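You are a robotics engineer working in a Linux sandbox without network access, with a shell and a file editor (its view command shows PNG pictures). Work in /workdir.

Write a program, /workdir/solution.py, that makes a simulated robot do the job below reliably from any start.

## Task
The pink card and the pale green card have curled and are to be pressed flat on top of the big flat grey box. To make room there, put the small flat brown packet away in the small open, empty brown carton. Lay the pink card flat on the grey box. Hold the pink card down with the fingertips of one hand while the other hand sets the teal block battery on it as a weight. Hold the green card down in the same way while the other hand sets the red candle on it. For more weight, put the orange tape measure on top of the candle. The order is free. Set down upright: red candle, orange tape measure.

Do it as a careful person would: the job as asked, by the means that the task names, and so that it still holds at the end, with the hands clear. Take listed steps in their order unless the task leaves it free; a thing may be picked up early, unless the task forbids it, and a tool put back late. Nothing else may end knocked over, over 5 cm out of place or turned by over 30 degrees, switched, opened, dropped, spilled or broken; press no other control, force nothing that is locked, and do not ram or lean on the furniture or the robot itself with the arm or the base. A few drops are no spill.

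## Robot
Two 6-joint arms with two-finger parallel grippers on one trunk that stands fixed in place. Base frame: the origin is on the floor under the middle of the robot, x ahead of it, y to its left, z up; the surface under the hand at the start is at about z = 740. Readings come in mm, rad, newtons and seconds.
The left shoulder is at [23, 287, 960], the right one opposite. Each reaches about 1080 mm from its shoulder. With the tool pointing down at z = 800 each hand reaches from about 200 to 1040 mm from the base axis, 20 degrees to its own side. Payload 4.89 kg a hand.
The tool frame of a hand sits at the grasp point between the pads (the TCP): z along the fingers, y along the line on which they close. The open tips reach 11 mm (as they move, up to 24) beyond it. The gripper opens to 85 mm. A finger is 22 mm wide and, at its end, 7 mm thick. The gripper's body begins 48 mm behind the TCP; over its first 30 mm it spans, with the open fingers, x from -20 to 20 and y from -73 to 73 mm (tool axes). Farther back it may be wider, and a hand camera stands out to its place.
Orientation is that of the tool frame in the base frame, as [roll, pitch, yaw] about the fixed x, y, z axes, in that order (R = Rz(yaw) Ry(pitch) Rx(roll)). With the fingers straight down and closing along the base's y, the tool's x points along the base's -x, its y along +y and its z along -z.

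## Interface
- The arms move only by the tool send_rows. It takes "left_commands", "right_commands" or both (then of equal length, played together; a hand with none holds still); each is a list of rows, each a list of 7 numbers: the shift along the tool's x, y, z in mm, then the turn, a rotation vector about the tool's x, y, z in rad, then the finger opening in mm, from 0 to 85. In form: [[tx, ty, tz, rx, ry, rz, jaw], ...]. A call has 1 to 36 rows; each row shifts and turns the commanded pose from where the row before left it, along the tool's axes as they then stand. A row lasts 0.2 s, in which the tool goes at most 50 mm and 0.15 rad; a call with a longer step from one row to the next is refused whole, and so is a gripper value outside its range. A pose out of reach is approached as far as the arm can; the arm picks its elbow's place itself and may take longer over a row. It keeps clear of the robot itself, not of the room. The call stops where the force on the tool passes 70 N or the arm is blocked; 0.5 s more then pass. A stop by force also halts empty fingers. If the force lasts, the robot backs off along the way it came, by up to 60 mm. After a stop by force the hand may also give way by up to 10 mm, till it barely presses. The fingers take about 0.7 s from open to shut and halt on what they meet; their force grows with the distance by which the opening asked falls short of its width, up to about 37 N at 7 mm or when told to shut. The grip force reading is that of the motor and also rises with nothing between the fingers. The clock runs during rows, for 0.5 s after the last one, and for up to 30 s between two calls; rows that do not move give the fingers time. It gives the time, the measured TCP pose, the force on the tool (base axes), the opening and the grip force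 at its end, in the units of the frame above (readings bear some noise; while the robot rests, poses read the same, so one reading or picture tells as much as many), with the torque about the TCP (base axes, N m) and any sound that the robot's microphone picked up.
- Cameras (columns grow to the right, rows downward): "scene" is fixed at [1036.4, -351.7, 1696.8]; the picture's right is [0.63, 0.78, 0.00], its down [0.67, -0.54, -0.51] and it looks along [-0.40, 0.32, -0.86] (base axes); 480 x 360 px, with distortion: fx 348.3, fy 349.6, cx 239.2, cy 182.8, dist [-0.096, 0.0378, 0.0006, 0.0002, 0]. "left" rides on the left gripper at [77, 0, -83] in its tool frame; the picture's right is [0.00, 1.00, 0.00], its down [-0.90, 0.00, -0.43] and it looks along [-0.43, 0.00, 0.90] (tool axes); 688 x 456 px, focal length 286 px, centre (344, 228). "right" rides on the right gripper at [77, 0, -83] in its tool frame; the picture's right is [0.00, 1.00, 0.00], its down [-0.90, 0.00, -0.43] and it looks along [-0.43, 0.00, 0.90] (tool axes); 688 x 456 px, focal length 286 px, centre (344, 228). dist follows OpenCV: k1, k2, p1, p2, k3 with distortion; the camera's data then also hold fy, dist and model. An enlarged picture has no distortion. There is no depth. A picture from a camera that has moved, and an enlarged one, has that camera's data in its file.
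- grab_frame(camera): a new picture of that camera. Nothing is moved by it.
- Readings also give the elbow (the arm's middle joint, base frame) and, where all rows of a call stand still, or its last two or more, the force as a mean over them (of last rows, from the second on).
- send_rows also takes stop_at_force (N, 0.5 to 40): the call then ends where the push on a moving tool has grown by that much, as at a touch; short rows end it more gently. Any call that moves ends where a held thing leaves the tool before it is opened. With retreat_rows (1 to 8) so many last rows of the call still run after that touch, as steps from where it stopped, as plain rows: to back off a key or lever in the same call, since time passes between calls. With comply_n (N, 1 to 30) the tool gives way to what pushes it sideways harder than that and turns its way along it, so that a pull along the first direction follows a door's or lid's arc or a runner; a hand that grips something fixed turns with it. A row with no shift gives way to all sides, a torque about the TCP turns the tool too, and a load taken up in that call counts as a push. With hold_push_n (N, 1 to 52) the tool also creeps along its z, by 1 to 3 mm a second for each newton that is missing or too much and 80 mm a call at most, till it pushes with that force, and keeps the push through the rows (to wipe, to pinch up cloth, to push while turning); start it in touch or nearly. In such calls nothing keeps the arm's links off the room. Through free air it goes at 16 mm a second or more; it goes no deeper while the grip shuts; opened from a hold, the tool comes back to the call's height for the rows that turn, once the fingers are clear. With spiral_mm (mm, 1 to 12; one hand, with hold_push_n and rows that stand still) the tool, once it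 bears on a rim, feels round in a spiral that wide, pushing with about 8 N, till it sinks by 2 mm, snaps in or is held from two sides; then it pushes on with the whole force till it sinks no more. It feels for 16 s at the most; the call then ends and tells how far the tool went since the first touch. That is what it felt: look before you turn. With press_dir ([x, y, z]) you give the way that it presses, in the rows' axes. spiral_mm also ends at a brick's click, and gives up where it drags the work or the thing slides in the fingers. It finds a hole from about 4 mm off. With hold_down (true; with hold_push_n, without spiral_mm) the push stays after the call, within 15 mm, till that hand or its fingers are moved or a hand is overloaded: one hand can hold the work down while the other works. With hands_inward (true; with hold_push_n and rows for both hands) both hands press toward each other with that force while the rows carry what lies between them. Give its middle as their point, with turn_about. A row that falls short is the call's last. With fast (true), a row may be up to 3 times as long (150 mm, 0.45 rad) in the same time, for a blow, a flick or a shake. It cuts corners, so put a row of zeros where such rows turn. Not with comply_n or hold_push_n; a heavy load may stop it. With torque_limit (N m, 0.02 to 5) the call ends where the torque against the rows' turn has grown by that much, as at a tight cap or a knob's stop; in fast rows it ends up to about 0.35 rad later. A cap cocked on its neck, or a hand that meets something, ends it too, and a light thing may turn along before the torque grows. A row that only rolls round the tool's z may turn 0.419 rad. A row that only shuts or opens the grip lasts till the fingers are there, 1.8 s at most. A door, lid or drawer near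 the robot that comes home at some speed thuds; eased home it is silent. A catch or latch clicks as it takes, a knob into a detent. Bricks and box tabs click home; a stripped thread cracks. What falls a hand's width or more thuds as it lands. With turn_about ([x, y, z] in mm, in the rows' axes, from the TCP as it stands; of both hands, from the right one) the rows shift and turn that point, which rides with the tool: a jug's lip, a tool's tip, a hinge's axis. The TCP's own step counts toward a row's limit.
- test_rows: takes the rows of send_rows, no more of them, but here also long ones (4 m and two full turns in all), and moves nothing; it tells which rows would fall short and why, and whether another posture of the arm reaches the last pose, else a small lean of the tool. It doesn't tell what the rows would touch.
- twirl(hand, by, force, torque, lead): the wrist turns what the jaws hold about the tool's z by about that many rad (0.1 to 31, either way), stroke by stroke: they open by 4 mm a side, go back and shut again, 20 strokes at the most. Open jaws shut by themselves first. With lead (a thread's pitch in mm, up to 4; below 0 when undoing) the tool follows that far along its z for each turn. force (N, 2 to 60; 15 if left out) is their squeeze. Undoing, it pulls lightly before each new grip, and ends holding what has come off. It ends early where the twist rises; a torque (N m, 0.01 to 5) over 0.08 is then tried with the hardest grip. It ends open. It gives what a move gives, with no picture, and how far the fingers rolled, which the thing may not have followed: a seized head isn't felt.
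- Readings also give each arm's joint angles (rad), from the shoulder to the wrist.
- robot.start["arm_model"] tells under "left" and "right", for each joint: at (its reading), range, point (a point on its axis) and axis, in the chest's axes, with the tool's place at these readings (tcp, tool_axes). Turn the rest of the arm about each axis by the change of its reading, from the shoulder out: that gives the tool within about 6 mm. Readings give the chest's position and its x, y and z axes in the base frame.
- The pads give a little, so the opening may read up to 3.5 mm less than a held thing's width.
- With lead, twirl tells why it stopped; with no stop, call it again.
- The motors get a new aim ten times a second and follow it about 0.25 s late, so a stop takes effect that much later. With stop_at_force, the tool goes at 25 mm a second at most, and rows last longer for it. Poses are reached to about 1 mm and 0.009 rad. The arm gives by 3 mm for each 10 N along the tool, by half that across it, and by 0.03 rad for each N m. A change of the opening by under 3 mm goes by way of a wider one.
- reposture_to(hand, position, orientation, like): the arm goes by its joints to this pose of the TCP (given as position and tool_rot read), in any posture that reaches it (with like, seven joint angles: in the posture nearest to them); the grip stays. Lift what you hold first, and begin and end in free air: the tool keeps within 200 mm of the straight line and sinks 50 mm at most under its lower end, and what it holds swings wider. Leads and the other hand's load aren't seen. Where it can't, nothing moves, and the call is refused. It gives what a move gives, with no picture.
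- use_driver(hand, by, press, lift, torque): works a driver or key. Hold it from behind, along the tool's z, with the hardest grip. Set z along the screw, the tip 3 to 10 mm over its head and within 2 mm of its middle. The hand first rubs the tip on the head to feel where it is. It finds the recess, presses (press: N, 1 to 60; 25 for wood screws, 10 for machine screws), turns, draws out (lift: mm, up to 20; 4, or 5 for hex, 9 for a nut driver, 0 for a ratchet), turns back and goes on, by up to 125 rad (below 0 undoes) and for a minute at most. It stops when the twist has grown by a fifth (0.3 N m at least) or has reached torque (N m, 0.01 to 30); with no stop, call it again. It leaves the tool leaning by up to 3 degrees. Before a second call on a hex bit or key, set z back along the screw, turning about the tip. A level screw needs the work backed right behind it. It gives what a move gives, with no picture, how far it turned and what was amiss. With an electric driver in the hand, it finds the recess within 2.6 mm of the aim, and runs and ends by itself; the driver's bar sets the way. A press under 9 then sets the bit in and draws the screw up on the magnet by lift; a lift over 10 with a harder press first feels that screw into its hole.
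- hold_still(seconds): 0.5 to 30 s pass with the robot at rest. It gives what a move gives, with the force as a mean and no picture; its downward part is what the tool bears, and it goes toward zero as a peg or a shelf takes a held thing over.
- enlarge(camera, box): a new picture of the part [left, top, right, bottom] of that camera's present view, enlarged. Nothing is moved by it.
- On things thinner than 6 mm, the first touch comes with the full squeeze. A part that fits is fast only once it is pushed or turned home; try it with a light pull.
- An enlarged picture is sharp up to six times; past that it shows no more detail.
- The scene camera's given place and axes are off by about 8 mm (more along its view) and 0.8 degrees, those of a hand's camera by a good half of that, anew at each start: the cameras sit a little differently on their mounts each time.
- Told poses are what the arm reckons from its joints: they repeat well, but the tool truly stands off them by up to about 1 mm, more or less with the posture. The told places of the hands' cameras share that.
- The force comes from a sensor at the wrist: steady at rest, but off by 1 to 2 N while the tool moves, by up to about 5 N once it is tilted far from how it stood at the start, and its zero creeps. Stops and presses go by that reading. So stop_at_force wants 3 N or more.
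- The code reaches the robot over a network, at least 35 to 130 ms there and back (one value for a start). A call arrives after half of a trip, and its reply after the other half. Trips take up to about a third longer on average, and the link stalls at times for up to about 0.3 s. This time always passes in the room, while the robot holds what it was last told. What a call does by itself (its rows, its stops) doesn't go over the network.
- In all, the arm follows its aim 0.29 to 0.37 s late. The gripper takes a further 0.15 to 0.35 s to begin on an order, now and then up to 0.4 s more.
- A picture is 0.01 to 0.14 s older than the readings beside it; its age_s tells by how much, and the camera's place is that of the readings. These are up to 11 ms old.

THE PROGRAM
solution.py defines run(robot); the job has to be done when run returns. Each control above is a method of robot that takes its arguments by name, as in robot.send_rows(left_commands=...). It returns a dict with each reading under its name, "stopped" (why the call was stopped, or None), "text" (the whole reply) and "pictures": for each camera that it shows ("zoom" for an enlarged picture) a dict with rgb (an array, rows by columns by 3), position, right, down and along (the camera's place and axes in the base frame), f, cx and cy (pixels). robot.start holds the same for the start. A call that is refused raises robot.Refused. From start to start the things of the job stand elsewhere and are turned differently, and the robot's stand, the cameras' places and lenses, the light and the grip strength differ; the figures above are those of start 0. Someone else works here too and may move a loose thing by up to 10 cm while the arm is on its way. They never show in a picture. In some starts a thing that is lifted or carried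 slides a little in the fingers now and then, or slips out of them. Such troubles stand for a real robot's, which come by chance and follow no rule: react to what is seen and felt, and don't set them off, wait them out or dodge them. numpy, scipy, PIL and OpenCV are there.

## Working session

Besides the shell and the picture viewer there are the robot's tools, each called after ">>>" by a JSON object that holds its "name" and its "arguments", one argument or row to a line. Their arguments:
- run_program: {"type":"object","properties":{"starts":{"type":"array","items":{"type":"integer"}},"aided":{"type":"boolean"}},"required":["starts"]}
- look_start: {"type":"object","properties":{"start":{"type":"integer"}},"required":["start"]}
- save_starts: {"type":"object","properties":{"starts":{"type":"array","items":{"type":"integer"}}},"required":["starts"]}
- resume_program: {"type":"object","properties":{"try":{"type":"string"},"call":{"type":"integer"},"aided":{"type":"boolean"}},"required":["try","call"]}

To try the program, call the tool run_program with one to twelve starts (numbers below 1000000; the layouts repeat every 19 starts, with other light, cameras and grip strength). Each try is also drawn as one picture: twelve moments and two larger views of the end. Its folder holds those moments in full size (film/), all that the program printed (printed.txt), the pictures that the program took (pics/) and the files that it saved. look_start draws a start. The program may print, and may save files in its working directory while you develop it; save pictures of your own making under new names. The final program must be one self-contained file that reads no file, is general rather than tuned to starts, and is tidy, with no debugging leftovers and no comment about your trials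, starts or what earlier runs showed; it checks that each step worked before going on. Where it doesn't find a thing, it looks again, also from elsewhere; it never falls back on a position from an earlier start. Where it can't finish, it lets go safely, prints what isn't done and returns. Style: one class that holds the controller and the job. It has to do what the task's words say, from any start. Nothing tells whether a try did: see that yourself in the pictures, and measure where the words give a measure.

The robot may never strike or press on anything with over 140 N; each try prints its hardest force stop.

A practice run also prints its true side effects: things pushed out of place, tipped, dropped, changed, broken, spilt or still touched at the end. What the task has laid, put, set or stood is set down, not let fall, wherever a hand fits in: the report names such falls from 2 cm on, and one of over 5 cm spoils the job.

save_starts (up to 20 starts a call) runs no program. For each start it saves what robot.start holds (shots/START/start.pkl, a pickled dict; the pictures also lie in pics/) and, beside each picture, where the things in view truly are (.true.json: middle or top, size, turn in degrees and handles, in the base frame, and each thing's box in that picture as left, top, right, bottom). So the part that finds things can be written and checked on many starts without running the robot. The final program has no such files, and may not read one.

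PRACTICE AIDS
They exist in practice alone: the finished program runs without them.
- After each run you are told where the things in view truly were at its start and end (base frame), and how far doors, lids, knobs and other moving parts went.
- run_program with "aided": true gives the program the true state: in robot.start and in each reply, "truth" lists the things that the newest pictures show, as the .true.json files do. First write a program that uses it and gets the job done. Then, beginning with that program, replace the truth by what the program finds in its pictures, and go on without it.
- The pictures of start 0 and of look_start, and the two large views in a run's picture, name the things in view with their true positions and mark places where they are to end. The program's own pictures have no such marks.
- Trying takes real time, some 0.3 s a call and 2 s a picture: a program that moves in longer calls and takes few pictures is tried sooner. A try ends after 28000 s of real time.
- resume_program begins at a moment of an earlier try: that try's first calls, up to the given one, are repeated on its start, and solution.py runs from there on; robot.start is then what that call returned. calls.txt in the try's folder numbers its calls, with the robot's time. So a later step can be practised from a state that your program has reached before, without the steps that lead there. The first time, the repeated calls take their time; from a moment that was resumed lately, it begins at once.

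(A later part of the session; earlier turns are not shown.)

```bash
cd /workdir/dev; sed -n 1,420p core.py
```

```text
"""Presses two cards flat on the grey box under weights, after clearing the box.

Lengths are in mm, angles in rad, poses are 4 x 4 matrices in the base frame.
"""
from functools import cache, partial
from itertools import islice, product
from operator import itemgetter

import cv2
import numpy as np
from scipy import ndimage
from scipy.optimize import least_squares
from scipy.spatial import cKDTree
from scipy.spatial.transform import Rotation

inv, norm, deg = np.linalg.inv, np.linalg.norm, np.radians
COST = itemgetter(0)

# The robot: link lengths, the stand, and the balls (x, y, z, radius) that enclose each link.
SIDE = {"left": 1, "right": -1}
OTHER = {"left": "right", "right": "left"}
SHOULDER = np.array([60.0, 420.0, 960.0])
UPPER_ARM, FOREARM, WRIST_OFFSET, WRIST, HAND = 425.0, 392.0, 134.0, 100.0, 242.0
STAND = [((40, 0, 760), (240, 1100, 76)), ((10, 0, 1300), (50, 50, 1100))]
SHOULDER_BALLS = [(0, 0, -110, 68), (0, 0, -50, 62), (0, 0, 5, 64), (0, -70, 0, 62), (0, -150, 0, 64)]
UPPER_BALLS = [(0, -138, z, 50) for z in range(70, 400, 71)] + [(0, -150, 425, 64), (0, -70, 425, 60)]
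FORE_BALLS = ([(0, -7, 0, 60)] + [(0, -7, z, 56 - z / 56) for z in range(56, 350, 56)]
              + [(0, 12, 392, 46), (0, -30, 392, 45), (0, -80, 392, 43)])
WRIST_BALLS = [(-18, 0, 0, 46), (45, 0, 0, 44)]
HAND_BALLS = [(0, 0, -260, 46), (0, 0, -212, 44), (0, 0, -165, 44), (0, 0, -120, 44),
              (0, 18, -76, 24), (0, -18, -76, 24), (52, 0, -108, 14), (82, 0, -94, 23)]
SHOULDER_END, UPPER_END, FORE_END, ARM, FINGERS = np.cumsum(
    [len(part) for part in (SHOULDER_BALLS, UPPER_BALLS, FORE_BALLS, WRIST_BALLS, HAND_BALLS)])
PADS = 12
TIGHTEST_ELBOW, TIGHTEST_WRIST = 2.77, 2.5
FINGER_HALF_WIDTH = 11.0
CAMERA = np.array([77.0, 0.0, -83.0])
DOWN = np.diag([-1.0, 1.0, -1.0, 1.0])

# The things: size (long, across, high), corner radius, and ranges of hue, saturation and brightness.
TABLE = 740.0
BOX, CARTON, WALL = np.array([300.0, 260.0, 90.0]), np.array([200.0, 110.0, 100.0]), 4.0
BOX_TOP, CARTON_RIM = TABLE + BOX[2], TABLE + CARTON[2]
THINGS = {
    "packet": dict(size=(105, 60, 18), round=0, colour=((20, 40), (0.22, 0.60), (0.55, 9))),
    "pink card": dict(size=(127, 76, 2), round=0, colour=((-110, -12), (0.16, 0.60), (0.50, 9))),
    "green card": dict(size=(127, 76, 1), round=0, colour=((110, 200), (0.06, 0.24), (0.50, 9))),
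    "battery": dict(size=(45, 26, 17), round=2, colour=((168, 212), (0.22, 1), (0.25, 9))),
    "candle": dict(size=(60, 60, 70), round=2, colour=((-20, 12), (0.42, 1), (0.15, 9))),
    "tape measure": dict(size=(60, 35, 68), round=11, colour=((18, 42), (0.60, 1), (0.38, 9))),
}
CARDBOARD, CARTON_INSIDE = ((5, 44), (0.38, 1), (0.02, 9)), ((12, 44), (0.50, 1), (0.06, 0.55))
BASES = {"battery": "pink card", "candle": "green card", "tape measure": "candle"}
RIM_POINTS = 48
TRIES = 6
DARING = (1.0, 1.3, 1.7, 2.2)

# Where a hand looks from to map the table: x, y to its own side, z, forward tilt and turn in degrees.
SURVEY = [(450, 220, 1290, -15, 0), (360, 290, 1320, -10, -20), (460, 370, 1290, -15, 15),
          (380, 460, 1320, -5, -10), (480, 550, 1300, -5, 10), (590, 540, 1320, 15, 0),
          (710, 470, 1300, 25, -20), (620, 380, 1320, 20, 10), (740, 290, 1300, 25, -10),
          (620, 210, 1300, 10, -25)]
MAP_ORIGIN, MAP_SHAPE, MAP_CELL = np.array([200.0, -1200.0, 740.0]), (144, 300, 70), 8.0


def shift(x=0.0, y=0.0, z=0.0):
    """Pure shifts; the arguments may be arrays."""
    offset = np.stack(np.broadcast_arrays(x, y, z), -1)
    pose = np.zeros(offset.shape[:-1] + (4, 4)) + np.eye(4)
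    pose[..., :3, 3] = offset
    return pose


def turn(axis, angle):
    """Pure turns about axis 0, 1 or 2; the angle may be an array."""
    pose = np.zeros(np.shape(angle) + (4, 4)) + np.eye(4)
    i, j = (axis + 1) % 3, (axis + 2) % 3
    pose[..., i, i] = pose[..., j, j] = np.cos(angle)
    pose[..., j, i], pose[..., i, j] = np.sin(angle), -np.sin(angle)
    return pose


def screw(six):
    """The pose given by a shift and a rotation vector."""
    pose = shift(*six[:3])
    pose[:3, :3] = Rotation.from_rotvec(six[3:]).as_matrix()
    return pose


def pointing(yaw, tilt):
    """Tool axes with a level closing line and the fingers tilted from straight down toward yaw."""
    return turn(2, yaw) @ turn(1, -np.asarray(tilt)) @ DOWN


def place(pose, points):
    """Points given in the frame of a pose (or of many poses), in the base frame."""
    return np.asarray(points) @ np.swapaxes(pose[..., :3, :3], -1, -2) + pose[..., None, :3, 3]


def combinations(*values):
    """Every combination of the values, as one flat array for each argument."""
    return [a.ravel() for a in np.meshgrid(*values, indexing="ij")]


def box_distance(points, pose, size):
    """Signed distance from points to a box."""
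    beyond = np.abs((points - pose[:3, 3]) @ pose[:3, :3]) - np.asarray(size) / 2
    return norm(np.maximum(beyond, 0), axis=-1) + np.minimum(beyond.max(-1), 0)


def ball_distance(balls, others):
    """For each ball, the gap to the nearest of the others."""
    a, b = balls[..., :3], np.swapaxes(others, -1, -2)
    squared = (a * a).sum(-1, keepdims=True) - 2 * a @ b[..., :3, :] + (b[..., :3, :] ** 2).sum(-2, keepdims=True)
    return (np.sqrt(np.maximum(squared, 0)) - b[..., 3:, :]).min(-1) - balls[..., 3]


def screened(eye, points, solids):
    """Which points are hidden from an eye by one of the boxes."""
    poses, sizes = (np.array(part, float) for part in zip(*solids))
    start = place(inv(poses), [eye])
    way, half = place(inv(poses), points) - start + 1e-9, sizes[:, None] / 2 + 2
    faces = np.array([-half - start, half - start]) / way
    enter, leave = faces.min(0).max(-1), faces.max(0).min(-1)
    return ((enter < leave) & (leave > 0) & (enter < 1 - 10 / norm(way, axis=-1))).any(0)


def bulky(balls):
    """An arm's balls with the wide berth that the robot gives its elbow."""
    balls = balls.copy()
    balls[..., UPPER_END - 2:UPPER_END + 1, 3] += 25
    return balls


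def fingertip(gap):
    """How far the fingertips reach beyond the TCP at an opening."""
    return np.sqrt(57.15 ** 2 - (gap / 2 - 4.9) ** 2) - 32.6


def way_in(name):
    """How far the tool goes along the fingers as it comes to a thing or leaves it."""
    return 39 + 0.55 * THINGS[name]["size"][2]


@cache
def corners(name):
    """Points whose convex hull is the thing, in its own frame."""
    half, radius = np.array(THINGS[name]["size"]) / 2, THINGS[name]["round"]
    if name == "candle":
        angle, z = combinations(np.arange(24) * np.pi / 12, [1 - half[2], half[2] - 1])
        return np.stack([half[0] * np.cos(angle), half[0] * np.sin(angle), z], -1)
    signs = np.array(list(product((-1, 1), repeat=3)))
    if not radius:
        return signs * half
    outward = np.array(list(product((0, 1), repeat=3))[1:])
    return (signs[:, None] * (half - radius + radius * outward / norm(outward, axis=1)[:, None])).reshape(-1, 3)


def stance(name, pose):
    """For a thing that rests on any of its sides: level axes in its own frame, and its size along them."""
    up = np.abs(pose[2, :3]).argmax()
    level = np.eye(4)[:, [(up + 1) % 3, (up + 2) % 3, up, 3]] @ np.diag([1, *[np.sign(pose[2, up])] * 2, 1])
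    return level, np.abs(THINGS[name]["size"] @ level[:3, :3])


class CardPresser:
    """Controls both arms and does the job. A step that goes wrong raises RuntimeError."""

    def __init__(self, robot):
        self.robot = robot
        self.reading = dict(robot.start)
        self.limits = {hand: np.delete(robot.start["arm_model"][hand]["range"], 2, axis=0) for hand in SIDE}
        for limits in self.limits.values():
            limits[2, 1], limits[4] = TIGHTEST_ELBOW, (-TIGHTEST_WRIST, TIGHTEST_WRIST)
        self.snags = {hand: [] for hand in SIDE}
        self.jaw = {hand: 85.0 for hand in SIDE}
        self.held = {hand: None for hand in SIDE}
        self.mount = {hand: np.eye(4) for hand in SIDE}
        self.white = {}
        self.at = {}
        self.origin = {}
        self.box = self.carton = self.clutter = None
        self.walls = []
        self.centre = np.array([450.0, 0.0])
        self.front = 300.0
        self.rounds = 0
        self.daring = 1.0
        self.done = set()

    # ---------------------------------------------------------------- the arms' geometry

    def tool(self, hand):
        pose = shift(*self.reading[hand + "_position"])
        pose[:3, :3] = Rotation.from_euler("xyz", self.reading[hand + "_tool_rot"]).as_matrix()
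        return pose

    def joints(self, hand):
        return np.delete(self.reading[hand + "_joint angles"], 2)

    def gap(self, hand):
        return float(np.clip(self.reading[hand + "_finger_gap"], 0, 85))

    @staticmethod
    def links(hand, q):
        """Poses of the shoulder, upper arm, forearm, wrist and tool."""
        side, q = SIDE[hand], np.moveaxis(q, -1, 0)
        shoulder = shift(*SHOULDER * (1, side, 1)) @ turn(2, -side * q[0])
        upper = shoulder @ turn(1, q[1])
        fore = upper @ shift(z=UPPER_ARM) @ turn(1, q[2])
        wrist = fore @ shift(0, -side * WRIST_OFFSET, FOREARM) @ turn(1, -q[3])
        flange = wrist @ shift(WRIST) @ turn(0, side * (q[4] - np.pi / 2)) @ turn(2, side * q[5])
        return shoulder, upper, fore, wrist, flange @ DOWN @ shift(z=HAND)

    @staticmethod
    def solve(hand, pose, flip=1):
        """Joint angles for tool poses, with the wrist bent one way (flip 1) or the other (-1); NaN out of reach."""
        side = SIDE[hand]
        x, y, z = np.moveaxis(pose[..., :3, 3] - HAND * pose[..., :3, 2] - SHOULDER * (1, side, 1), -1, 0)
        with np.errstate(invalid="ignore"):
            heading = np.arctan2(y, x) + side * np.arcsin(WRIST_OFFSET / np.hypot(x, y))
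            m = turn(2, -heading) @ pose @ DOWN
            pitch = np.arctan2(flip * m[..., 0, 2], flip * m[..., 2, 2])
            out = np.sqrt(x * x + y * y - WRIST_OFFSET ** 2) - WRIST * np.cos(pitch)
            up = z + WRIST * np.sin(pitch)
            elbow = np.arccos((out ** 2 + up ** 2 - UPPER_ARM ** 2 - FOREARM ** 2) / (2 * UPPER_ARM * FOREARM))
            lift = np.arctan2(out, up) - np.arctan2(FOREARM * np.sin(elbow), UPPER_ARM + FOREARM * np.cos(elbow))
            return np.stack([-side * heading, lift, elbow, (lift + elbow - pitch + 1.3) % (2 * np.pi) - 1.3,
                             flip * np.arccos(side * m[..., 1, 2]),
                             side * np.arctan2(flip * m[..., 1, 0], flip * m[..., 1, 1])], -1)

    @staticmethod
    def finger_balls(gap):
        """Balls round the finger linkages and, last, the pads, in the tool frame."""
        half, tip = gap / 2, fingertip(gap)
        swing = 0.718 - np.arcsin((half - 4.9) / 57.15)
        knuckle = np.array([0, 30.6 + 31.7 * np.cos(swing - 0.12), -84 + 31.7 * np.sin(swing - 0.12), 10])
        joint = np.array([0, half + 26, tip - 50, 11])
        links = [knuckle, (2 * knuckle + joint) / 3, (knuckle + 2 * joint) / 3, joint]
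        links += [(x, half + 8, tip - 46, 10) for x in (-10, 10)]
        links += [(x, half / 2 + 10, tip / 2 - 62, 10) for x in (-10, 10)]
        pads = [(x * (11 - r), half + r, tip - back, r) for x in (-1, 1) for back, r in ((4, 4), (16, 7), (30, 7))]
        return np.vstack([np.array(part) * (1, side, 1, 1) for part in (links, pads) for side in (-1, 1)])

    def balls(self, hand, q=None, gap=None):
        """Balls that enclose an arm, for one posture or many; by default as it stands."""
        frames = self.links(hand, self.joints(hand) if q is None else q)
        gripper = np.vstack([HAND_BALLS, self.finger_balls(self.gap(hand) if gap is None else gap)])
        parts = [np.array(part) * (1, SIDE[hand], 1, 1)
                 for part in (SHOULDER_BALLS, UPPER_BALLS, FORE_BALLS, WRIST_BALLS, gripper)]
        centres = np.concatenate([place(frame, part[:, :3]) for frame, part in zip(frames, parts)], -2)
        radii = np.broadcast_to(np.vstack(parts)[:, 3:], centres.shape[:-1] + (1,))
        return np.concatenate([centres, radii], -1)

    def loads(self):
        """Poses of the things in the hands."""
        return {load[0]: self.tool(hand) @ inv(load[1]) for hand, load in self.held.items() if load}

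    def load_balls(self, hand, q=None):
        """Balls on the outline of what the hand holds."""
        name, grasp = self.held[hand]
        points = np.array(list(product((-0.47, 0, 0.47), repeat=3))) * THINGS[name]["size"]
        centres = place(self.links(hand, self.joints(hand) if q is None else q)[-1] @ inv(grasp), points)
        return np.concatenate([centres, np.full(centres.shape[:-1] + (1,), 4.0)], -1)

    def body(self, hand):
        """Balls round an arm as it stands, with its load."""
        return np.vstack([bulky(self.balls(hand))] + ([self.load_balls(hand)] if self.held[hand] else []))

    # ---------------------------------------------------------------- clearance

    def solids(self, things):
        """Poses and sizes of all that has a known shape."""
        box = [] if self.box is None else [(self.box @ shift(z=-BOX[2] / 2), BOX)]
        return (box + [(shift(*middle), size) for middle, size in STAND]
                + [(self.carton @ pose, size) for pose, size in self.walls]
                + [(pose, THINGS[name]["size"]) for name, pose in things.items()])

    def without(self, name):
        return {other: pose for other, pose in self.at.items() if other != name}

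    def room(self, balls, things=None):
        """Gaps from balls to the mapped clutter, and to the surfaces whose shape is known.

        Tall clutter counts as taller still, since thin parts on its top escape the map.
        """
        points, radii = balls[..., :3], balls[..., 3]
        cells = np.moveaxis((points - MAP_ORIGIN) / MAP_CELL, -1, 0)
        cells[2] -= np.interp(points[..., 2] - TABLE, (220, 300), (0, 40 / self.daring ** 2)) / MAP_CELL
        clutter = ndimage.map_coordinates(self.clutter, cells, order=1, mode="nearest")
        known = points[..., 2] - TABLE
        for pose, size in self.solids(self.at if things is None else things):
            near = (np.abs(points - pose[:3, 3]) < np.abs(pose[:3, :3]) @ size / 2 + 110).all(-1)
            known[near] = np.minimum(known[near], box_distance(points[near], pose, size))
        return clutter - radii, known - radii

    def self_room(self, hand, q):
        """How much farther than the robot demands the wrist and the open hand stay from their own arm and shoulder."""
        balls = self.balls(hand, q, 85.0)
        outer = balls[:, FORE_END - 3:]
        return np.min([ball_distance(outer, balls[:, :SHOULDER_END]).min(1) - 38,
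                       ball_distance(outer, balls[:, SHOULDER_END:UPPER_END]).min(1) - 30,
                       ball_distance(balls[:, ARM + 2:FINGERS], balls[:, UPPER_END:FORE_END - 3]).min(1) - 18,
                       norm(balls[:, ARM, :2] - SHOULDER[:2] * (1, SIDE[hand]), axis=1) - WRIST_OFFSET - 35], 0)

    def risk(self, hand, q, gap, things=None, others=None, touch=False, spare=0.0, loaded=False):
        """How near each posture comes to anything: near 0 is roomy, 1 is tight.

        With touch the pads are meant to meet something; spare widens the margins.
        """
        balls, terms = self.balls(hand, q, gap)[:, :-PADS if touch else None], [-self.self_room(hand, q)[:, None] / 3]
        if loaded:
            load = self.load_balls(hand, q)
            terms.append((20 - ball_distance(load, balls[:, :FORE_END]).min(1, keepdims=True)) / 8)
            balls = np.hstack([balls, load])
        if others is not None:
            terms.append((18 + spare / 2 - ball_distance(bulky(balls), others).min(1, keepdims=True)) / 10)
        moving = balls[:, SHOULDER_END + 2:]
        size = np.clip(moving[0, :, 3], 4, 45)
        clutter, known = self.room(moving, things)
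        terms += [(size / 8 + spare - clutter) / (6 + size / 3) + np.maximum(-3 - clutter, 0) / 5,
                  (np.minimum(0.75 * size - 4.5, 10) + spare - known) / (0.6 + size / 4)]
        return np.exp(np.minimum(3 * np.hstack(terms), 60)).sum(1) ** (1 / 3)

    def wariness(self, hand, q):
        """A cost for postures like those in which the arm has been stopped."""
        return sum((8 * np.exp(-np.abs(q - snag).sum(-1) / 0.5) for snag in self.snags[hand]), np.zeros(q.shape[:-1]))

    def rate(self, hand, poses, gap, penalty=0.0, after=None, **how):
        """Rates runs of tool poses (step, option) that follow on a posture, each with the wrist bent both ways.

        Returns the usable ones, best first, as (cost, option, joint angles of each step).
        """
        penalty = np.broadcast_to(penalty, poses.shape[1])
        options = np.flatnonzero(penalty < np.inf)
        q = np.concatenate([self.solve(hand, poses[:, options], flip) for flip in (1, -1)], 1)
        options = np.tile(options, 2)
        low, high = self.limits[hand].T
        slack = np.minimum(q - low, high - q)
        slack[..., 2] = np.minimum(slack[..., 2], q[..., 2] - 0.2)
        slack[..., 4] = np.minimum(slack[..., 4], np.abs(q[..., 4]) - 0.25)
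        slack = slack.min((0, 2))
        usable = np.flatnonzero((slack > 0.05) & (np.ptp(q, axis=0).max(-1) < 1.2))
        after = self.joints(hand) if after is None else after
        cost = (penalty[options] + 0.6 * np.exp(-slack / 0.15) + 0.04 * np.abs(q[0] - after).sum(-1)
                + 0.3 * (q[0, :, 4] < 0) + 0.4 * (q[0, :, 4] * after[4] < 0) + np.maximum(q[0, :, 0] - 0.5, 0))
        worst = np.zeros(len(cost))
        for step in q[::-1]:
            if len(usable):
                worst[usable] = np.maximum(worst[usable], self.risk(hand, step[usable], gap, **how))
                usable = usable[worst[usable] < 1.5 * self.daring]
        cost += 2 * worst * (1 + worst) + self.wariness(hand, q).max(0)
        return [(cost[i], options[i], q[:, i]) for i in usable[np.argsort(cost[usable])]]

    # ---------------------------------------------------------------- moving

    def rows(self, hand, poses):
        steps = inv(np.concatenate([self.tool(hand)[None], poses[:-1]])) @ poses
        return np.c_[steps[:, :3, 3], Rotation.from_matrix(steps[:, :3, :3]).as_rotvec(),
                     np.full(len(steps), self.jaw[hand])]

    def send(self, paths, **options):
        """Moves the hands through the poses given for each; returns why it was stopped, or None."""
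        for first in range(0, len(next(iter(paths.values()))), 35):
            part = {hand: poses[max(first - 1, 0):first + 35] for hand, poses in paths.items()}
            lengths = {hand: norm(poses[-1, :3, 3] - self.tool(hand)[:3, 3]) for hand, poses in part.items()}
            reply = self.robot.send_rows(**{hand + "_commands": self.rows(hand, poses).tolist()
                                            for hand, poses in part.items()}, **options)
            self.reading.update(reply)
            for hand in SIDE:
                self.check_load(hand, part.get(hand, self.tool(hand)[None]))
            if reply["stopped"]:
                return reply["stopped"]
            for hand, poses in part.items():
                if norm(poses[-1, :3, 3] - self.tool(hand)[:3, 3]) > 6 + 0.02 * lengths[hand]:
                    self.snag(hand, "it fell short")
        return None

    def snag(self, hand, reason):
        """Notes the posture in which an arm did not get on, and gives the step up."""
        self.snags[hand].append(self.joints(hand))
        raise RuntimeError(f"the {hand} arm did not arrive: {reason}")

    def gripping(self, hand):
        return self.gap(hand) > self.jaw[hand] + 1.2

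    def check_load(self, hand, path):
        """Notices a thing that has left the fingers, and takes it to lie under where they were a second before.

        A packet lost over the carton counts as being in it unless it turns up elsewhere.
        """
        if self.held[hand] and not self.gripping(hand):
            (name, grasp), reached = self.held[hand], norm(path - self.tool(hand), axis=(1, 2)).argmin()
            spot = (path[max(reached - 6, 0)] @ inv(grasp))[:3, 3]
            level = BOX_TOP if self.on_box(spot) else TABLE
            self.at[name], self.held[hand] = shift(*spot[:2], level + THINGS[name]["size"][2] / 2), None
            if name == "packet" and self.in_carton(margin=30.0):
                self.done.add(name)
            raise RuntimeError(f"the {name} slipped out of the fingers")

    def line(self, hand, goal, step=25.0, **options):
        """Moves the tool straight to a pose; returns why it was stopped, or None."""
        start = self.tool(hand)
        way = goal[:3, 3] - start[:3, 3]
        spin = Rotation.from_matrix(start[:3, :3].T @ goal[:3, :3]).as_rotvec()
        count = int(max(norm(way) / step, norm(spin) / 0.08)) + 1
        poses = [shift(*way * k) @ start @ screw(np.r_[0, 0, 0, spin * k]) for k in np.arange(1, count + 1) / count]
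        return self.send({hand: np.array(poses)}, **options)

    def reach(self, hand, goal, step=25.0):
        """A straight move that has to arrive."""
        stopped = self.line(hand, goal, step)
        if stopped:
            self.snag(hand, stopped)

    def set_jaw(self, hand, opening):
        self.jaw[hand] = float(np.clip(opening, 0, 85))
        return self.send({hand: self.tool(hand)[None]})

    def sample(self, hand, route, step):
        """Postures along straight stretches in joint space, no more than a row apart."""
```

```bash
cd /workdir/dev; sed -n 420,830p core.py
```

```text
        """Postures along straight stretches in joint space, no more than a row apart."""
        dense = np.vstack([np.linspace(a, b, 80) for a, b in zip(route, route[1:])])
        poses = self.links(hand, dense)[-1]
        moves = inv(poses[:-1]) @ poses[1:]
        effort = np.max([norm(moves[:, :3, 3], axis=1) / step,
                         Rotation.from_matrix(moves[:, :3, :3]).magnitude() / (0.003 * step),
                         np.abs(np.diff(dense, axis=0)).max(1) / (0.004 * step)], 0)
        along = np.r_[0, np.cumsum(effort + 1e-9)]
        marks = np.linspace(0, along[-1], int(along[-1]) + 2)
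        return np.stack([np.interp(marks, along, column) for column in dense.T], -1)

    def price(self, hand, start, end, joining=True):
        """The cost of a straight stretch in joint space.

        It may be tight only while it leads out of a tight start or, when joining, into a tight end.
        A wrist that passes straight gets more room, and a load is kept over the table, low but well clear of things.
        """
        q, loaded = self.sample(hand, [start, end], 20.0), bool(self.held[hand])
        gap = max(self.gap(hand), 0 if loaded else self.jaw[hand])
        spare = 7 + 35 * np.exp(-(q[:, 4:5] / 0.25) ** 2)
        risks = self.risk(hand, q, gap, others=self.body(OTHER[hand]), spare=spare, loaded=loaded)
        allowed = np.maximum(np.minimum.accumulate(risks), joining * np.minimum.accumulate(risks[::-1])[::-1])
        if (risks > np.maximum(1.15 * allowed, 1)).any():
            return np.inf
        costs = 1 + 10 * np.minimum(risks, 2) ** 2 + 10 * self.wariness(hand, q)
        costs += np.maximum(self.links(hand, q)[-1][:, 2, 3] - 1350, 0) / 30
        if loaded:
            load = self.load_balls(hand, q)
            x, _, z = load[..., :3].mean(1).T
            costs += np.maximum(z - BOX_TOP, 0) / 20 + np.maximum(self.front - x, 0) / 4
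            costs += 60 * np.exp(-np.min(self.room(load), (0, 2)) / 15)
        return costs.sum()

    def detours(self, hand, q):
        """Postures with the tool drawn back, lifted, drawn in or swung up from this one."""
        pose, (low, high) = self.links(hand, q)[-1], self.limits[hand].T
        inward = SHOULDER[:2] * (1, SIDE[hand]) - pose[:2, 3]
        back, up = combinations([0, 0.25], [35, 70, 105, 160, 240, 340])
        poses = np.vstack([shift(*np.outer(inward, back), up) @ pose, pose @ shift(z=[-60])])
        postures = [*self.solve(hand, poses, np.sign(q[4])), *(q - (0, k, 0, k, 0, 0) for k in (0.3, 0.7))]
        return [p for p in postures if np.all((low < p) & (p < high)) and np.abs(p - q).max() < 1.5]

    def shorten(self, hand, way):
        """The cheapest way through some of the corners and midpoints of a way, with its cost."""
        stops = way[:1] + [q for a, b in zip(way, way[1:]) for q in ((a + b) / 2, b)]
        best = [(0.0, stops[:1])]
        for q in stops[1:]:
            best.append(min([(cost + self.price(hand, part[-1], q), part + [q]) for cost, part in best], key=COST))
        return best[-1] if best[-1][0] < np.inf else (np.inf, way)

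    def route(self, hand, goal, search=True):
        """Corner postures of a clear way to a goal posture, or None.

        Ways grow from both ends by plain detours and, if none of them join and a search is wanted, at random.
        """
        def grow(tree, cost, way, q):
            cost += self.price(hand, way[-1], q, joining=False)
            if cost < np.inf:
                tree.append((cost, way + [q]))
            return cost < np.inf

        def join(outs, backs, tries):
            pairs = [(first + last + 25 * np.abs(out[-1] - back[-1])[:3].sum(), first + last, out, back)
                     for (first, out), (last, back) in product(outs, backs)]
            for _, cost, out, back in sorted(pairs, key=COST)[:tries]:
                cost += self.price(hand, out[-1], back[-1])
                if cost < np.inf:
                    yield cost, out + back[::-1]

        trees = [(0.0, [self.joints(hand)])], [(0.0, [goal])]
        for tree in trees:
            for q in self.detours(hand, tree[0][1][0]):
                grow(tree, *tree[0], q)
        found, chance = list(islice(join(*trees, 200), 12)), np.random.default_rng(0)
        low, high = self.limits[hand].T
        for k in range(600 if search and not found else 0):
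            tree, other = trees[k % 2], trees[1 - k % 2]
            cost, way = min([tree[i] for i in chance.integers(len(tree), size=2)], key=COST)
            offset = chance.normal((0, -0.1, 0, 0, 0, 0), (0.4, 0.3, 0.4, 0.6, 0.5, 0.8))
            offset += (other[0][1][0] - way[-1]) / 3
            if grow(tree, cost, way, np.clip(way[-1] + chance.uniform(0.1, 1) * offset, low + 0.05, high - 0.05)):
                ends = (other, tree[-1:]) if k % 2 else (tree[-1:], other)
                found += [self.shorten(hand, way) for _, way in islice(join(*ends, 3), 1)]
            if len(found) == 4:
                break
        return min(found, key=COST)[1] if found else None

    def travel(self, hand, goal, then=(), alone=False):
        """Takes an arm to a posture by a clear way.

        Unless it is to go alone, the other arm first makes room for it and for the postures in then.
        """
        other, needed, way = OTHER[hand], np.vstack([goal, *then]), None
        direct = self.sample(hand, [self.joints(hand), goal], 60.0) if self.held[hand] else needed
        if alone or self.apart(hand, np.vstack([direct, needed])) > 35:
            way = self.route(hand, goal, search=alone)
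        for mover in () if alone else (other, hand, other):
            if way is None:
                self.make_way(mover, needed if mover == other else None)
                way = self.route(hand, goal) if self.apart(hand, needed) > 20 else None
        if way is None:
            self.snags[hand].append(goal)
            raise RuntimeError(f"there is no clear way for the {hand} arm")
        self.follow(hand, way)

    def apart(self, hand, postures):
        """The least gap between an arm in these postures and the other as it stands."""
        return ball_distance(bulky(self.balls(hand, postures, 85.0)), self.body(OTHER[hand])).min()

    def make_way(self, hand, needed=None):
        """Draws an arm back to its own side, well clear of the postures that the other needs.

        A load goes no farther than it has to.
        """
        other, loaded = OTHER[hand], bool(self.held[hand])
        if loaded:
            x, y, z, yaw = combinations([-90, 0, 90], [0, 80, 160, 260], [0, 70, 140, 240], [-0.8, 0, 0.8])
            poses = turn(2, yaw) @ self.tool(hand)
            poses[:, :3, 3] = self.tool(hand)[:3, 3] + np.c_[x, SIDE[hand] * y, z]
            penalty = norm([x, y, 1.5 * z], axis=0) / 250 + np.maximum(self.front - poses[:, 0, 3], 0) / 20
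        else:
            x, y, z, yaw = combinations([280, 380, 480], np.arange(250, 800, 110), [1020, 1140, 1260],
                                        np.arange(-2, 3) * 0.8)
            poses, penalty = shift(x, SIDE[hand] * y, z) @ pointing(yaw, 0), np.abs(y - 450) / 1000
        postures = [self.joints(other)] if needed is None else self.sample(other, [self.joints(other), *needed], 120.0)
        swept = bulky(self.balls(other, np.array(postures)))[:, SHOULDER_END:FINGERS + 4].reshape(-1, 4)
        options = self.rate(hand, poses[None], self.gap(hand), penalty, spare=8.0 if loaded else 25.0, loaded=loaded)
        spots = []
        for cost, _, (q,) in options[:150]:
            apart = ball_distance(bulky(self.balls(hand, q))[SHOULDER_END:], swept).min()
            spots.append((cost + np.exp((60 - apart) / 25), q))
        spots = [q for _, q in sorted(spots, key=COST)]
        for q, search in [(q, False) for q in spots[:5]] + [(q, True) for q in spots[:2]]:
            way = self.route(hand, q, search)
            if way is not None:
                self.follow(hand, way)
                return

    def follow(self, hand, way):
        """Runs a way in rows, slowly with a load."""
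        q = self.sample(hand, way, 20.0 if self.held[hand] else 40.0)[1:]
        stopped = self.send({hand: self.links(hand, q)[-1]})
        if stopped or np.abs(self.joints(hand) - q[-1]).max() > 0.15:
            self.snag(hand, stopped or "it took another posture")

    # ---------------------------------------------------------------- pictures

    def snap(self, hand):
        """A picture of a hand's camera, with its pose and the pixels that the robot leaves free."""
        return self.as_view(hand, self.robot.grab_frame(camera=hand)["pictures"][hand])

    def as_view(self, hand, picture):
        told = np.eye(4)
        told[:3] = np.stack([picture[key] for key in ("right", "down", "along", "position")], 1)
        lens = np.array([[picture["f"], 0, picture["cx"] - 0.5], [0, picture["f"], picture["cy"] - 0.5], [0, 0, 1]])
        view = dict(hand=hand, rgb=picture["rgb"], told=told, pose=told @ self.mount[hand], lens=lens, blobs={})
        hidden = np.zeros(view["rgb"].shape[:2], np.uint8)
        for balls, own in ((self.balls(hand)[FINGERS:], True), (self.balls(OTHER[hand]), False)):
            pixels, depths = self.project(view, balls[:, :3])
            for pixel, depth, radius in zip(pixels, depths, balls[:, 3]):
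                if depth > radius:
                    cv2.circle(hidden, pixel.astype(int).tolist(), int(lens[0, 0] * (1.1 * radius + 3) / depth), 1, -1)
            if own:
                hidden = np.maximum.accumulate(hidden, axis=0)
                hidden[-32:] = 1
        view["free"] = 1 - hidden
        view["inner"] = cv2.erode(view["free"], np.ones((7, 7)), borderType=cv2.BORDER_CONSTANT, borderValue=0)
        return view

    @staticmethod
    def project(view, points):
        """Pixels and depths of points."""
        seen = (points - view["pose"][:3, 3]) @ view["pose"][:3, :3] @ view["lens"].T
        return seen[..., :2] / np.maximum(seen[..., 2:], 1), seen[..., 2]

    @staticmethod
    def ground(view, pixel, height):
        """Where the ray of a pixel meets a height."""
        ray = view["pose"][:3, :3] @ inv(view["lens"]) @ np.r_[pixel, 1]
        return view["pose"][:3, 3] + ray * (height - view["pose"][2, 3]) / min(ray[2], -1e-3)

    def balance(self, hand, views):
        """Takes what is nearly grey in a camera's pictures as its white."""
        pixels = np.vstack([view["rgb"][::6, ::6].reshape(-1, 3) for view in views]).astype(float)
        top = pixels.max(1)
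        grey = pixels[(np.ptp(pixels, axis=1) < 0.28 * top) & (top > 70) & (top < 245)]
        self.white[hand] = np.median(grey / grey.mean(1, keepdims=True), 0) * np.median(grey)

    def shades(self, view, rgb):
        """Hue, saturation and brightness of pixels of a view."""
        hsv = cv2.cvtColor((rgb / self.white[view["hand"]]).astype(np.float32), cv2.COLOR_RGB2HSV)
        hsv[..., 0] = (hsv[..., 0] + 130) % 360 - 130
        return hsv

    def coloured(self, view, colour):
        """The free pixels within ranges of hue, saturation and brightness."""
        if "hsv" not in view:
            view["hsv"] = self.shades(view, cv2.GaussianBlur(view["rgb"].astype(np.float32), (0, 0), 1.0))
        low, high = np.array(colour, float).T
        return cv2.inRange(view["hsv"], low, high) & view["free"]

    @staticmethod
    def probe(image, pixels):
        """An image's values at a grid of pixels."""
        return cv2.remap(image, pixels.astype(np.float32), None, cv2.INTER_LINEAR)

    def blobs(self, view, name):
        """Outlines of the patches that have a thing's colour."""
        if name not in view["blobs"]:
            mask = cv2.morphologyEx(self.coloured(view, THINGS[name]["colour"]), cv2.MORPH_OPEN, np.ones((3, 3)))
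            mask = cv2.morphologyEx(mask, cv2.MORPH_CLOSE, np.ones((5, 5)))
            outlines = cv2.findContours(mask, cv2.RETR_EXTERNAL, cv2.CHAIN_APPROX_NONE)[0]
            view["blobs"][name] = [outline[:, 0] for outline in outlines if cv2.contourArea(outline) > 30]
        return view["blobs"][name]

    # ---------------------------------------------------------------- finding things

    def rim(self, view, points, solids):
        """Points spread round the outline of a convex shape, as far as a view shows it, and the outward normals."""
        pixels, depth = self.project(view, points)
        if depth.min() < 25:
            return points[:0], pixels[:0]
        ring = cv2.convexHull(pixels.astype(np.float32), returnPoints=False)[:, 0]
        ring = np.r_[ring, ring[0]]
        sides = np.diff(pixels[ring], axis=0)
        ends = np.r_[0, np.cumsum(norm(sides, axis=1))]
        marks = (np.arange(RIM_POINTS) + 0.5) / RIM_POINTS * ends[-1]
        rim = np.stack([np.interp(marks, ends, column) for column in points[ring].T], -1)
        normals = sides[np.searchsorted(ends, marks) - 1, ::-1] * (1, -1)
        shown = self.probe(view["inner"], self.project(view, rim)[0][None])[0] > 0
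        shown &= ~screened(view["pose"][:3, 3], rim, solids)
        return rim[shown], normals[shown] / norm(normals[shown], axis=1)[:, None]

    def trace(self, view, name, pose, reach, solids):
        """Searches across a thing's outline for where its hue really ends.

        Returns a row for each point: its place, the outward direction, how far out the edge is, how plain it is
        (0 to 1), and how far off it may well be.
        """
        points, normals = self.rim(view, place(pose, corners(name)), solids)
        if not len(points):
            return np.zeros((0, 9))
        pixels, depth = self.project(view, points)
        scale = depth / view["lens"][0, 0]
        steps = np.linspace(-1, 1, 41) * np.maximum(1.25 * reach / scale, 12)[:, None]
        grid = pixels[:, None] + steps[..., None] * normals[:, None]
        grid = grid[:, :, None] + np.arange(-1, 2)[:, None] * (normals[:, None, None, ::-1] * (1.5, -1.5))
        colours = self.probe(view["rgb"], grid.reshape(len(points), -1, 2)).reshape(grid.shape[:3] + (3,)).mean(2)
        hue, saturation, light = np.moveaxis(self.shades(view, colours), -1, 0)
        (low, high), (faint, _), _ = THINGS[name]["colour"]
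        tint = saturation * light / (light + 0.08) * np.clip(1 - np.maximum(low - hue, hue - high) / 8, 0, 1)
        contrast = (tint[:, 2:-6] - tint[:, 6:-2]) / (tint[:, 8:] + 0.03 + faint / 4)
        contrast = np.maximum(contrast, 0) * self.probe(view["inner"], grid[:, 4:-4, 1])
        offsets = steps[:, 4:-4] * scale[:, None]
        found = np.arange(len(points)), (np.sqrt(contrast) / (1 + (1.5 * offsets / reach) ** 2)).argmax(1)
        outward = np.c_[normals, -((pixels - view["lens"][:2, 2]) * normals).sum(1) / view["lens"][0, 0]]
        return np.c_[points, outward @ view["pose"][:3, :3].T, offsets[found],
                     np.clip(2.5 * contrast[found] - 0.5, 0, 1), 2.0 + 1.2 * scale]

    def fit(self, name, views, pose, spread, axes=np.eye(3), slack=25.0):
        """Fits a thing's outline to the views, shifting and turning it by about spread along the axes.

        Returns the merit and the pose. A view adds 0.4 if all of the outline lies on an edge, and more for lettering.
        """
        solids = self.solids({other: where for other, where in {**self.at, **self.loads()}.items() if other != name})
        frame, x = shift(*pose[:3, 3]), np.zeros(6)
        frame[:3, :3] = axes
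        rest = inv(frame) @ pose
        for reach in np.geomspace(slack, 5, 7) if np.any(spread) else ():
            rows = np.vstack([self.trace(view, name, pose, reach, solids) for view in views])
            points, outward, (offsets, plain, doubt) = rows[:, :3], rows[:, 3:6], rows[:, 6:].T
            slopes = np.c_[outward @ axes, np.cross(points - pose[:3, 3], outward) @ axes] * spread
            wanted = offsets + slopes @ x
            for width in (reach, reach / 2, reach / 3, reach / 3):
                weighted = slopes.T * plain / doubt ** 2 / (1 + ((wanted - slopes @ x) / width) ** 2) ** 2
                x = np.linalg.solve(weighted @ slopes + np.eye(6), weighted @ wanted)
            pose = frame @ screw(x * spread) @ rest
        merit = 0.0
        for view in views:
            offsets, plain, doubt = self.trace(view, name, pose, 6.0, solids)[:, 6:].T
            merit += max((plain / (1 + (offsets / doubt) ** 4) - 0.6).sum() / RIM_POINTS, -0.1)
            if name == "battery" and max(self.lettering(view, pose @ turn(0, roll)) for roll in (0, np.pi)) > 0:
                merit += 0.25
        return merit, pose

    def on_box(self, point, margin=0.0):
        return bool((np.abs(place(inv(self.box), [point])[0, :2]) < BOX[:2] / 2 - margin).all())

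    @staticmethod
    def rests(name):
        """The ways a thing may rest: its axes, the height of its middle, and whether it is on the box."""
        sides = {"candle": (1,), "battery": (1, 0), "tape measure": (1, 0)}.get(name, ())
        size = np.array(THINGS[name]["size"])
        ways = [(axes, level + np.abs(axes[2, :3]) @ size / 2, level > TABLE)
                for axes in (np.eye(4), *(turn(axis, np.pi / 2) for axis in sides)) for level in (TABLE, BOX_TOP)]
        if name == "tape measure":
            ways.append((np.eye(4), BOX_TOP + THINGS["candle"]["size"][2] + 1 + size[2] / 2, True))
        if name == "pink card":
            ways.append((turn(1, 1e-3), BOX_TOP + 20, False))
        return ways

    @staticmethod
    def freedom(name, pose):
        """How far a fit may shift and turn a thing: only a card that lies askew may leave its level."""
        if name == "pink card" and pose[2, 2] < 1 - 1e-9:
            return 30, 30, 25, 0.2, 0.2, 0.8
        return 30, 30, 0, 0, 0, 0 if name == "candle" and pose[2, 2] > 0.9 else 0.8

    def guesses(self, name, views, near):
        """Where the patches of a thing's colour suggest it may rest: the middle and the axes."""
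        size, found = np.array(THINGS[name]["size"], float), []
        anywhere = self.box is None or name == "green card"
        for axes, height, boxed in self.rests(name):
            spots = []
            for view in views:
                for blob in self.blobs(view, name):
                    spot = self.ground(view, (blob.min(0) + blob.max(0)) / 2, height)
                    scale = self.project(view, spot)[1] / view["lens"][0, 0]
                    area = cv2.contourArea(cv2.convexHull(blob)) * scale ** 2
                    within = norm(spot[:2] - self.centre) < 900 if near is None else norm(spot[:2] - near[:2, 3]) < 250
                    if within and 0.2 < area * size.min() / size.prod() < 2.6:
                        spots += [spot] if anywhere or self.on_box(spot) == boxed else []
            spots = np.reshape(spots, (-1, 3))
            for _ in range(3):
                if len(spots):
                    close = norm(spots[:, None] - spots, axis=-1) < 28
                    group = close[close.sum(1).argmax()]
                    found.append((group.sum(), np.median(spots[group], 0), axes))
                    spots = spots[~group]
        return [(spot, axes) for count, spot, axes in found if count > 0.3 * max(map(COST, found))]

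    def locate(self, name, views, near=None, least=0.3):
        """Finds a thing in the views, with more than the least merit, and notes its pose; returns that merit or 0."""
        best = (least, None)
        for spot, axes in self.guesses(name, views, near):
            chosen = [view for view in views
                      if (np.abs(self.project(view, spot)[0] / view["lens"][:2, 2] - 1) < 1.1).all()]
            chosen = sorted(chosen, key=lambda view: norm(view["pose"][:3, 3] - spot))[:6]
            spread = self.freedom(name, axes)
            for yaw in np.arange(4 if spread[5] else 1) * np.pi / 4 if chosen else ():
                merit, pose = self.fit(name, chosen, shift(*spot) @ turn(2, yaw) @ axes, spread, slack=32.0)
                likely = 1.0 if axes[2, 2] == 1 else 0.95 if name in self.origin or "card" in name else 0.6
                best = max(best, (likely * merit, pose), key=COST)
        if best[1] is None:
            return 0.0
        self.at[name] = self.right_way_up(name, best[1], views, near)
        return best[0]

    def wick(self, view, pose):
        """How plainly a view shows a thin dark line over the top of the candle in this pose."""
        pixel, depth = self.project(view, place(pose, [(0, 0, THINGS["candle"]["size"][2] / 2 + 6)])[0])
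        grid = pixel + np.mgrid[-9:10, -9:10].T * 0.7 * view["lens"][0, 0] / max(depth, 30)
        light = self.probe(view["rgb"], grid).max(2) + np.float32(20)
        return (1 - light / cv2.morphologyEx(light, cv2.MORPH_CLOSE, np.ones((7, 7))))[4:-4, 4:-4].max()

    def lettering(self, view, pose):
        """1 if a view shows letters in the middle of the battery's top in this pose, -1 if it is plain, else 0."""
        face = np.mgrid[-17:18, -10:11, 8:9].reshape(3, -1).T
        pixels, sight = self.project(view, place(pose, face))[0][None], view["pose"][:3, 3] - pose[:3, 3]
        teal = self.probe(self.coloured(view, THINGS["battery"]["colour"]), pixels).mean()
        if teal < 0.55 or norm(sight) > 450 or sight @ pose[:3, 2] < 0.4 * norm(sight):
            return 0
        saturation = self.shades(view, self.probe(view["rgb"], pixels))[0, :, 1]
        pale = saturation < 0.72 * np.percentile(saturation, 80)
        return -1 if pale.mean() < 0.06 else int((np.abs(face[pale, :2].mean(0)) < (6, 3.5)).all())

    def right_way_up(self, name, pose, views, before):
        """A pose with z toward the thing's top, as told by a wick or lettering, or else the end that fell forward."""
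        def evidence(pose):
            forward = pose[:3, 2] @ ((0, 0, 1) if before is None else pose[:3, 3] - place(before, [(0, 0, -200)])[0])
            mark = {"candle": self.wick, "battery": self.lettering}.get(name)
            return 0.08 * np.sign(forward) + (sum(mark(view, pose) for view in views) if mark else 0)

        if pose[2, 2] > 0.5 and not (name == "battery" and name in self.origin):
            return pose
        return max(pose, pose @ turn(0, np.pi), key=evidence)

    def track(self, name, views, trust=0.08):
        """Corrects a thing's pose from new views, or finds it nearby; returns the merit, or 0 if it is not seen."""
        known = self.at[name]
        merit, pose = self.fit(name, views, known, self.freedom(name, known))
        if merit > 0.1:
            self.at[name] = self.right_way_up(name, pose, views, known)
        return self.locate(name, views, known, max(merit + trust, 0.17)) or merit * (merit > 0.1)

    def overhead(self, view, image, xs, ys, height):
        """An image of a view laid on a level grid, and the weight that it deserves there."""
        pixels, depth = self.project(view, np.stack(np.broadcast_arrays(xs[:, None], ys, height), -1))
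        u, v = np.moveaxis(pixels.astype(np.float32), -1, 0)
        weight = cv2.remap(view["inner"], u, v, cv2.INTER_NEAREST) * (depth > 50) / np.maximum(depth, 50) ** 2
        return cv2.remap(image, u, v, cv2.INTER_LINEAR), weight

    def rectangle(self, views, size, height, middle, reach, yaws):
        """The level rectangle near a point whose sides lie best on edges in the views: its pose and score."""
        cell, (long, across) = 2.0, np.round(np.asarray(size[:2]) / 4).astype(int)
        span = int((reach + norm(size[:2]) / 2) / cell) + 2
        steps = np.arange(-span, span + 1) * cell
        edges, total = 0.0, 1e-12
        for view in views:
            light = np.log(view["rgb"].astype(np.float32).mean(2) + 12)
            image, weight = self.overhead(view, light, middle[0] + steps, middle[1] + steps, height)
            gx, gy = np.gradient(cv2.GaussianBlur(image, (0, 0), 0.8))
            edges = edges + np.stack([gx * gx, gx * gy, gy * gy], -1) * (weight / (gx * gx + gy * gy + 9e-4))[..., None]
            total = total + weight[..., None]
        edges, best = (edges / total).astype(np.float32), (-1.0, None)
        inside = np.hypot(steps[:, None], steps) <= reach
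        for yaw in yaws:
            c, s = np.cos(yaw), np.sin(yaw)
            level = cv2.warpAffine(edges, cv2.getRotationMatrix2D((span, span), -np.degrees(yaw), 1), edges.shape[:2])
            ends = cv2.blur(level @ np.float32([c * c, 2 * c * s, s * s]), (2 * across + 1, 1))
            sides = cv2.blur(level @ np.float32([s * s, -2 * c * s, c * c]), (1, 2 * long + 1))
```

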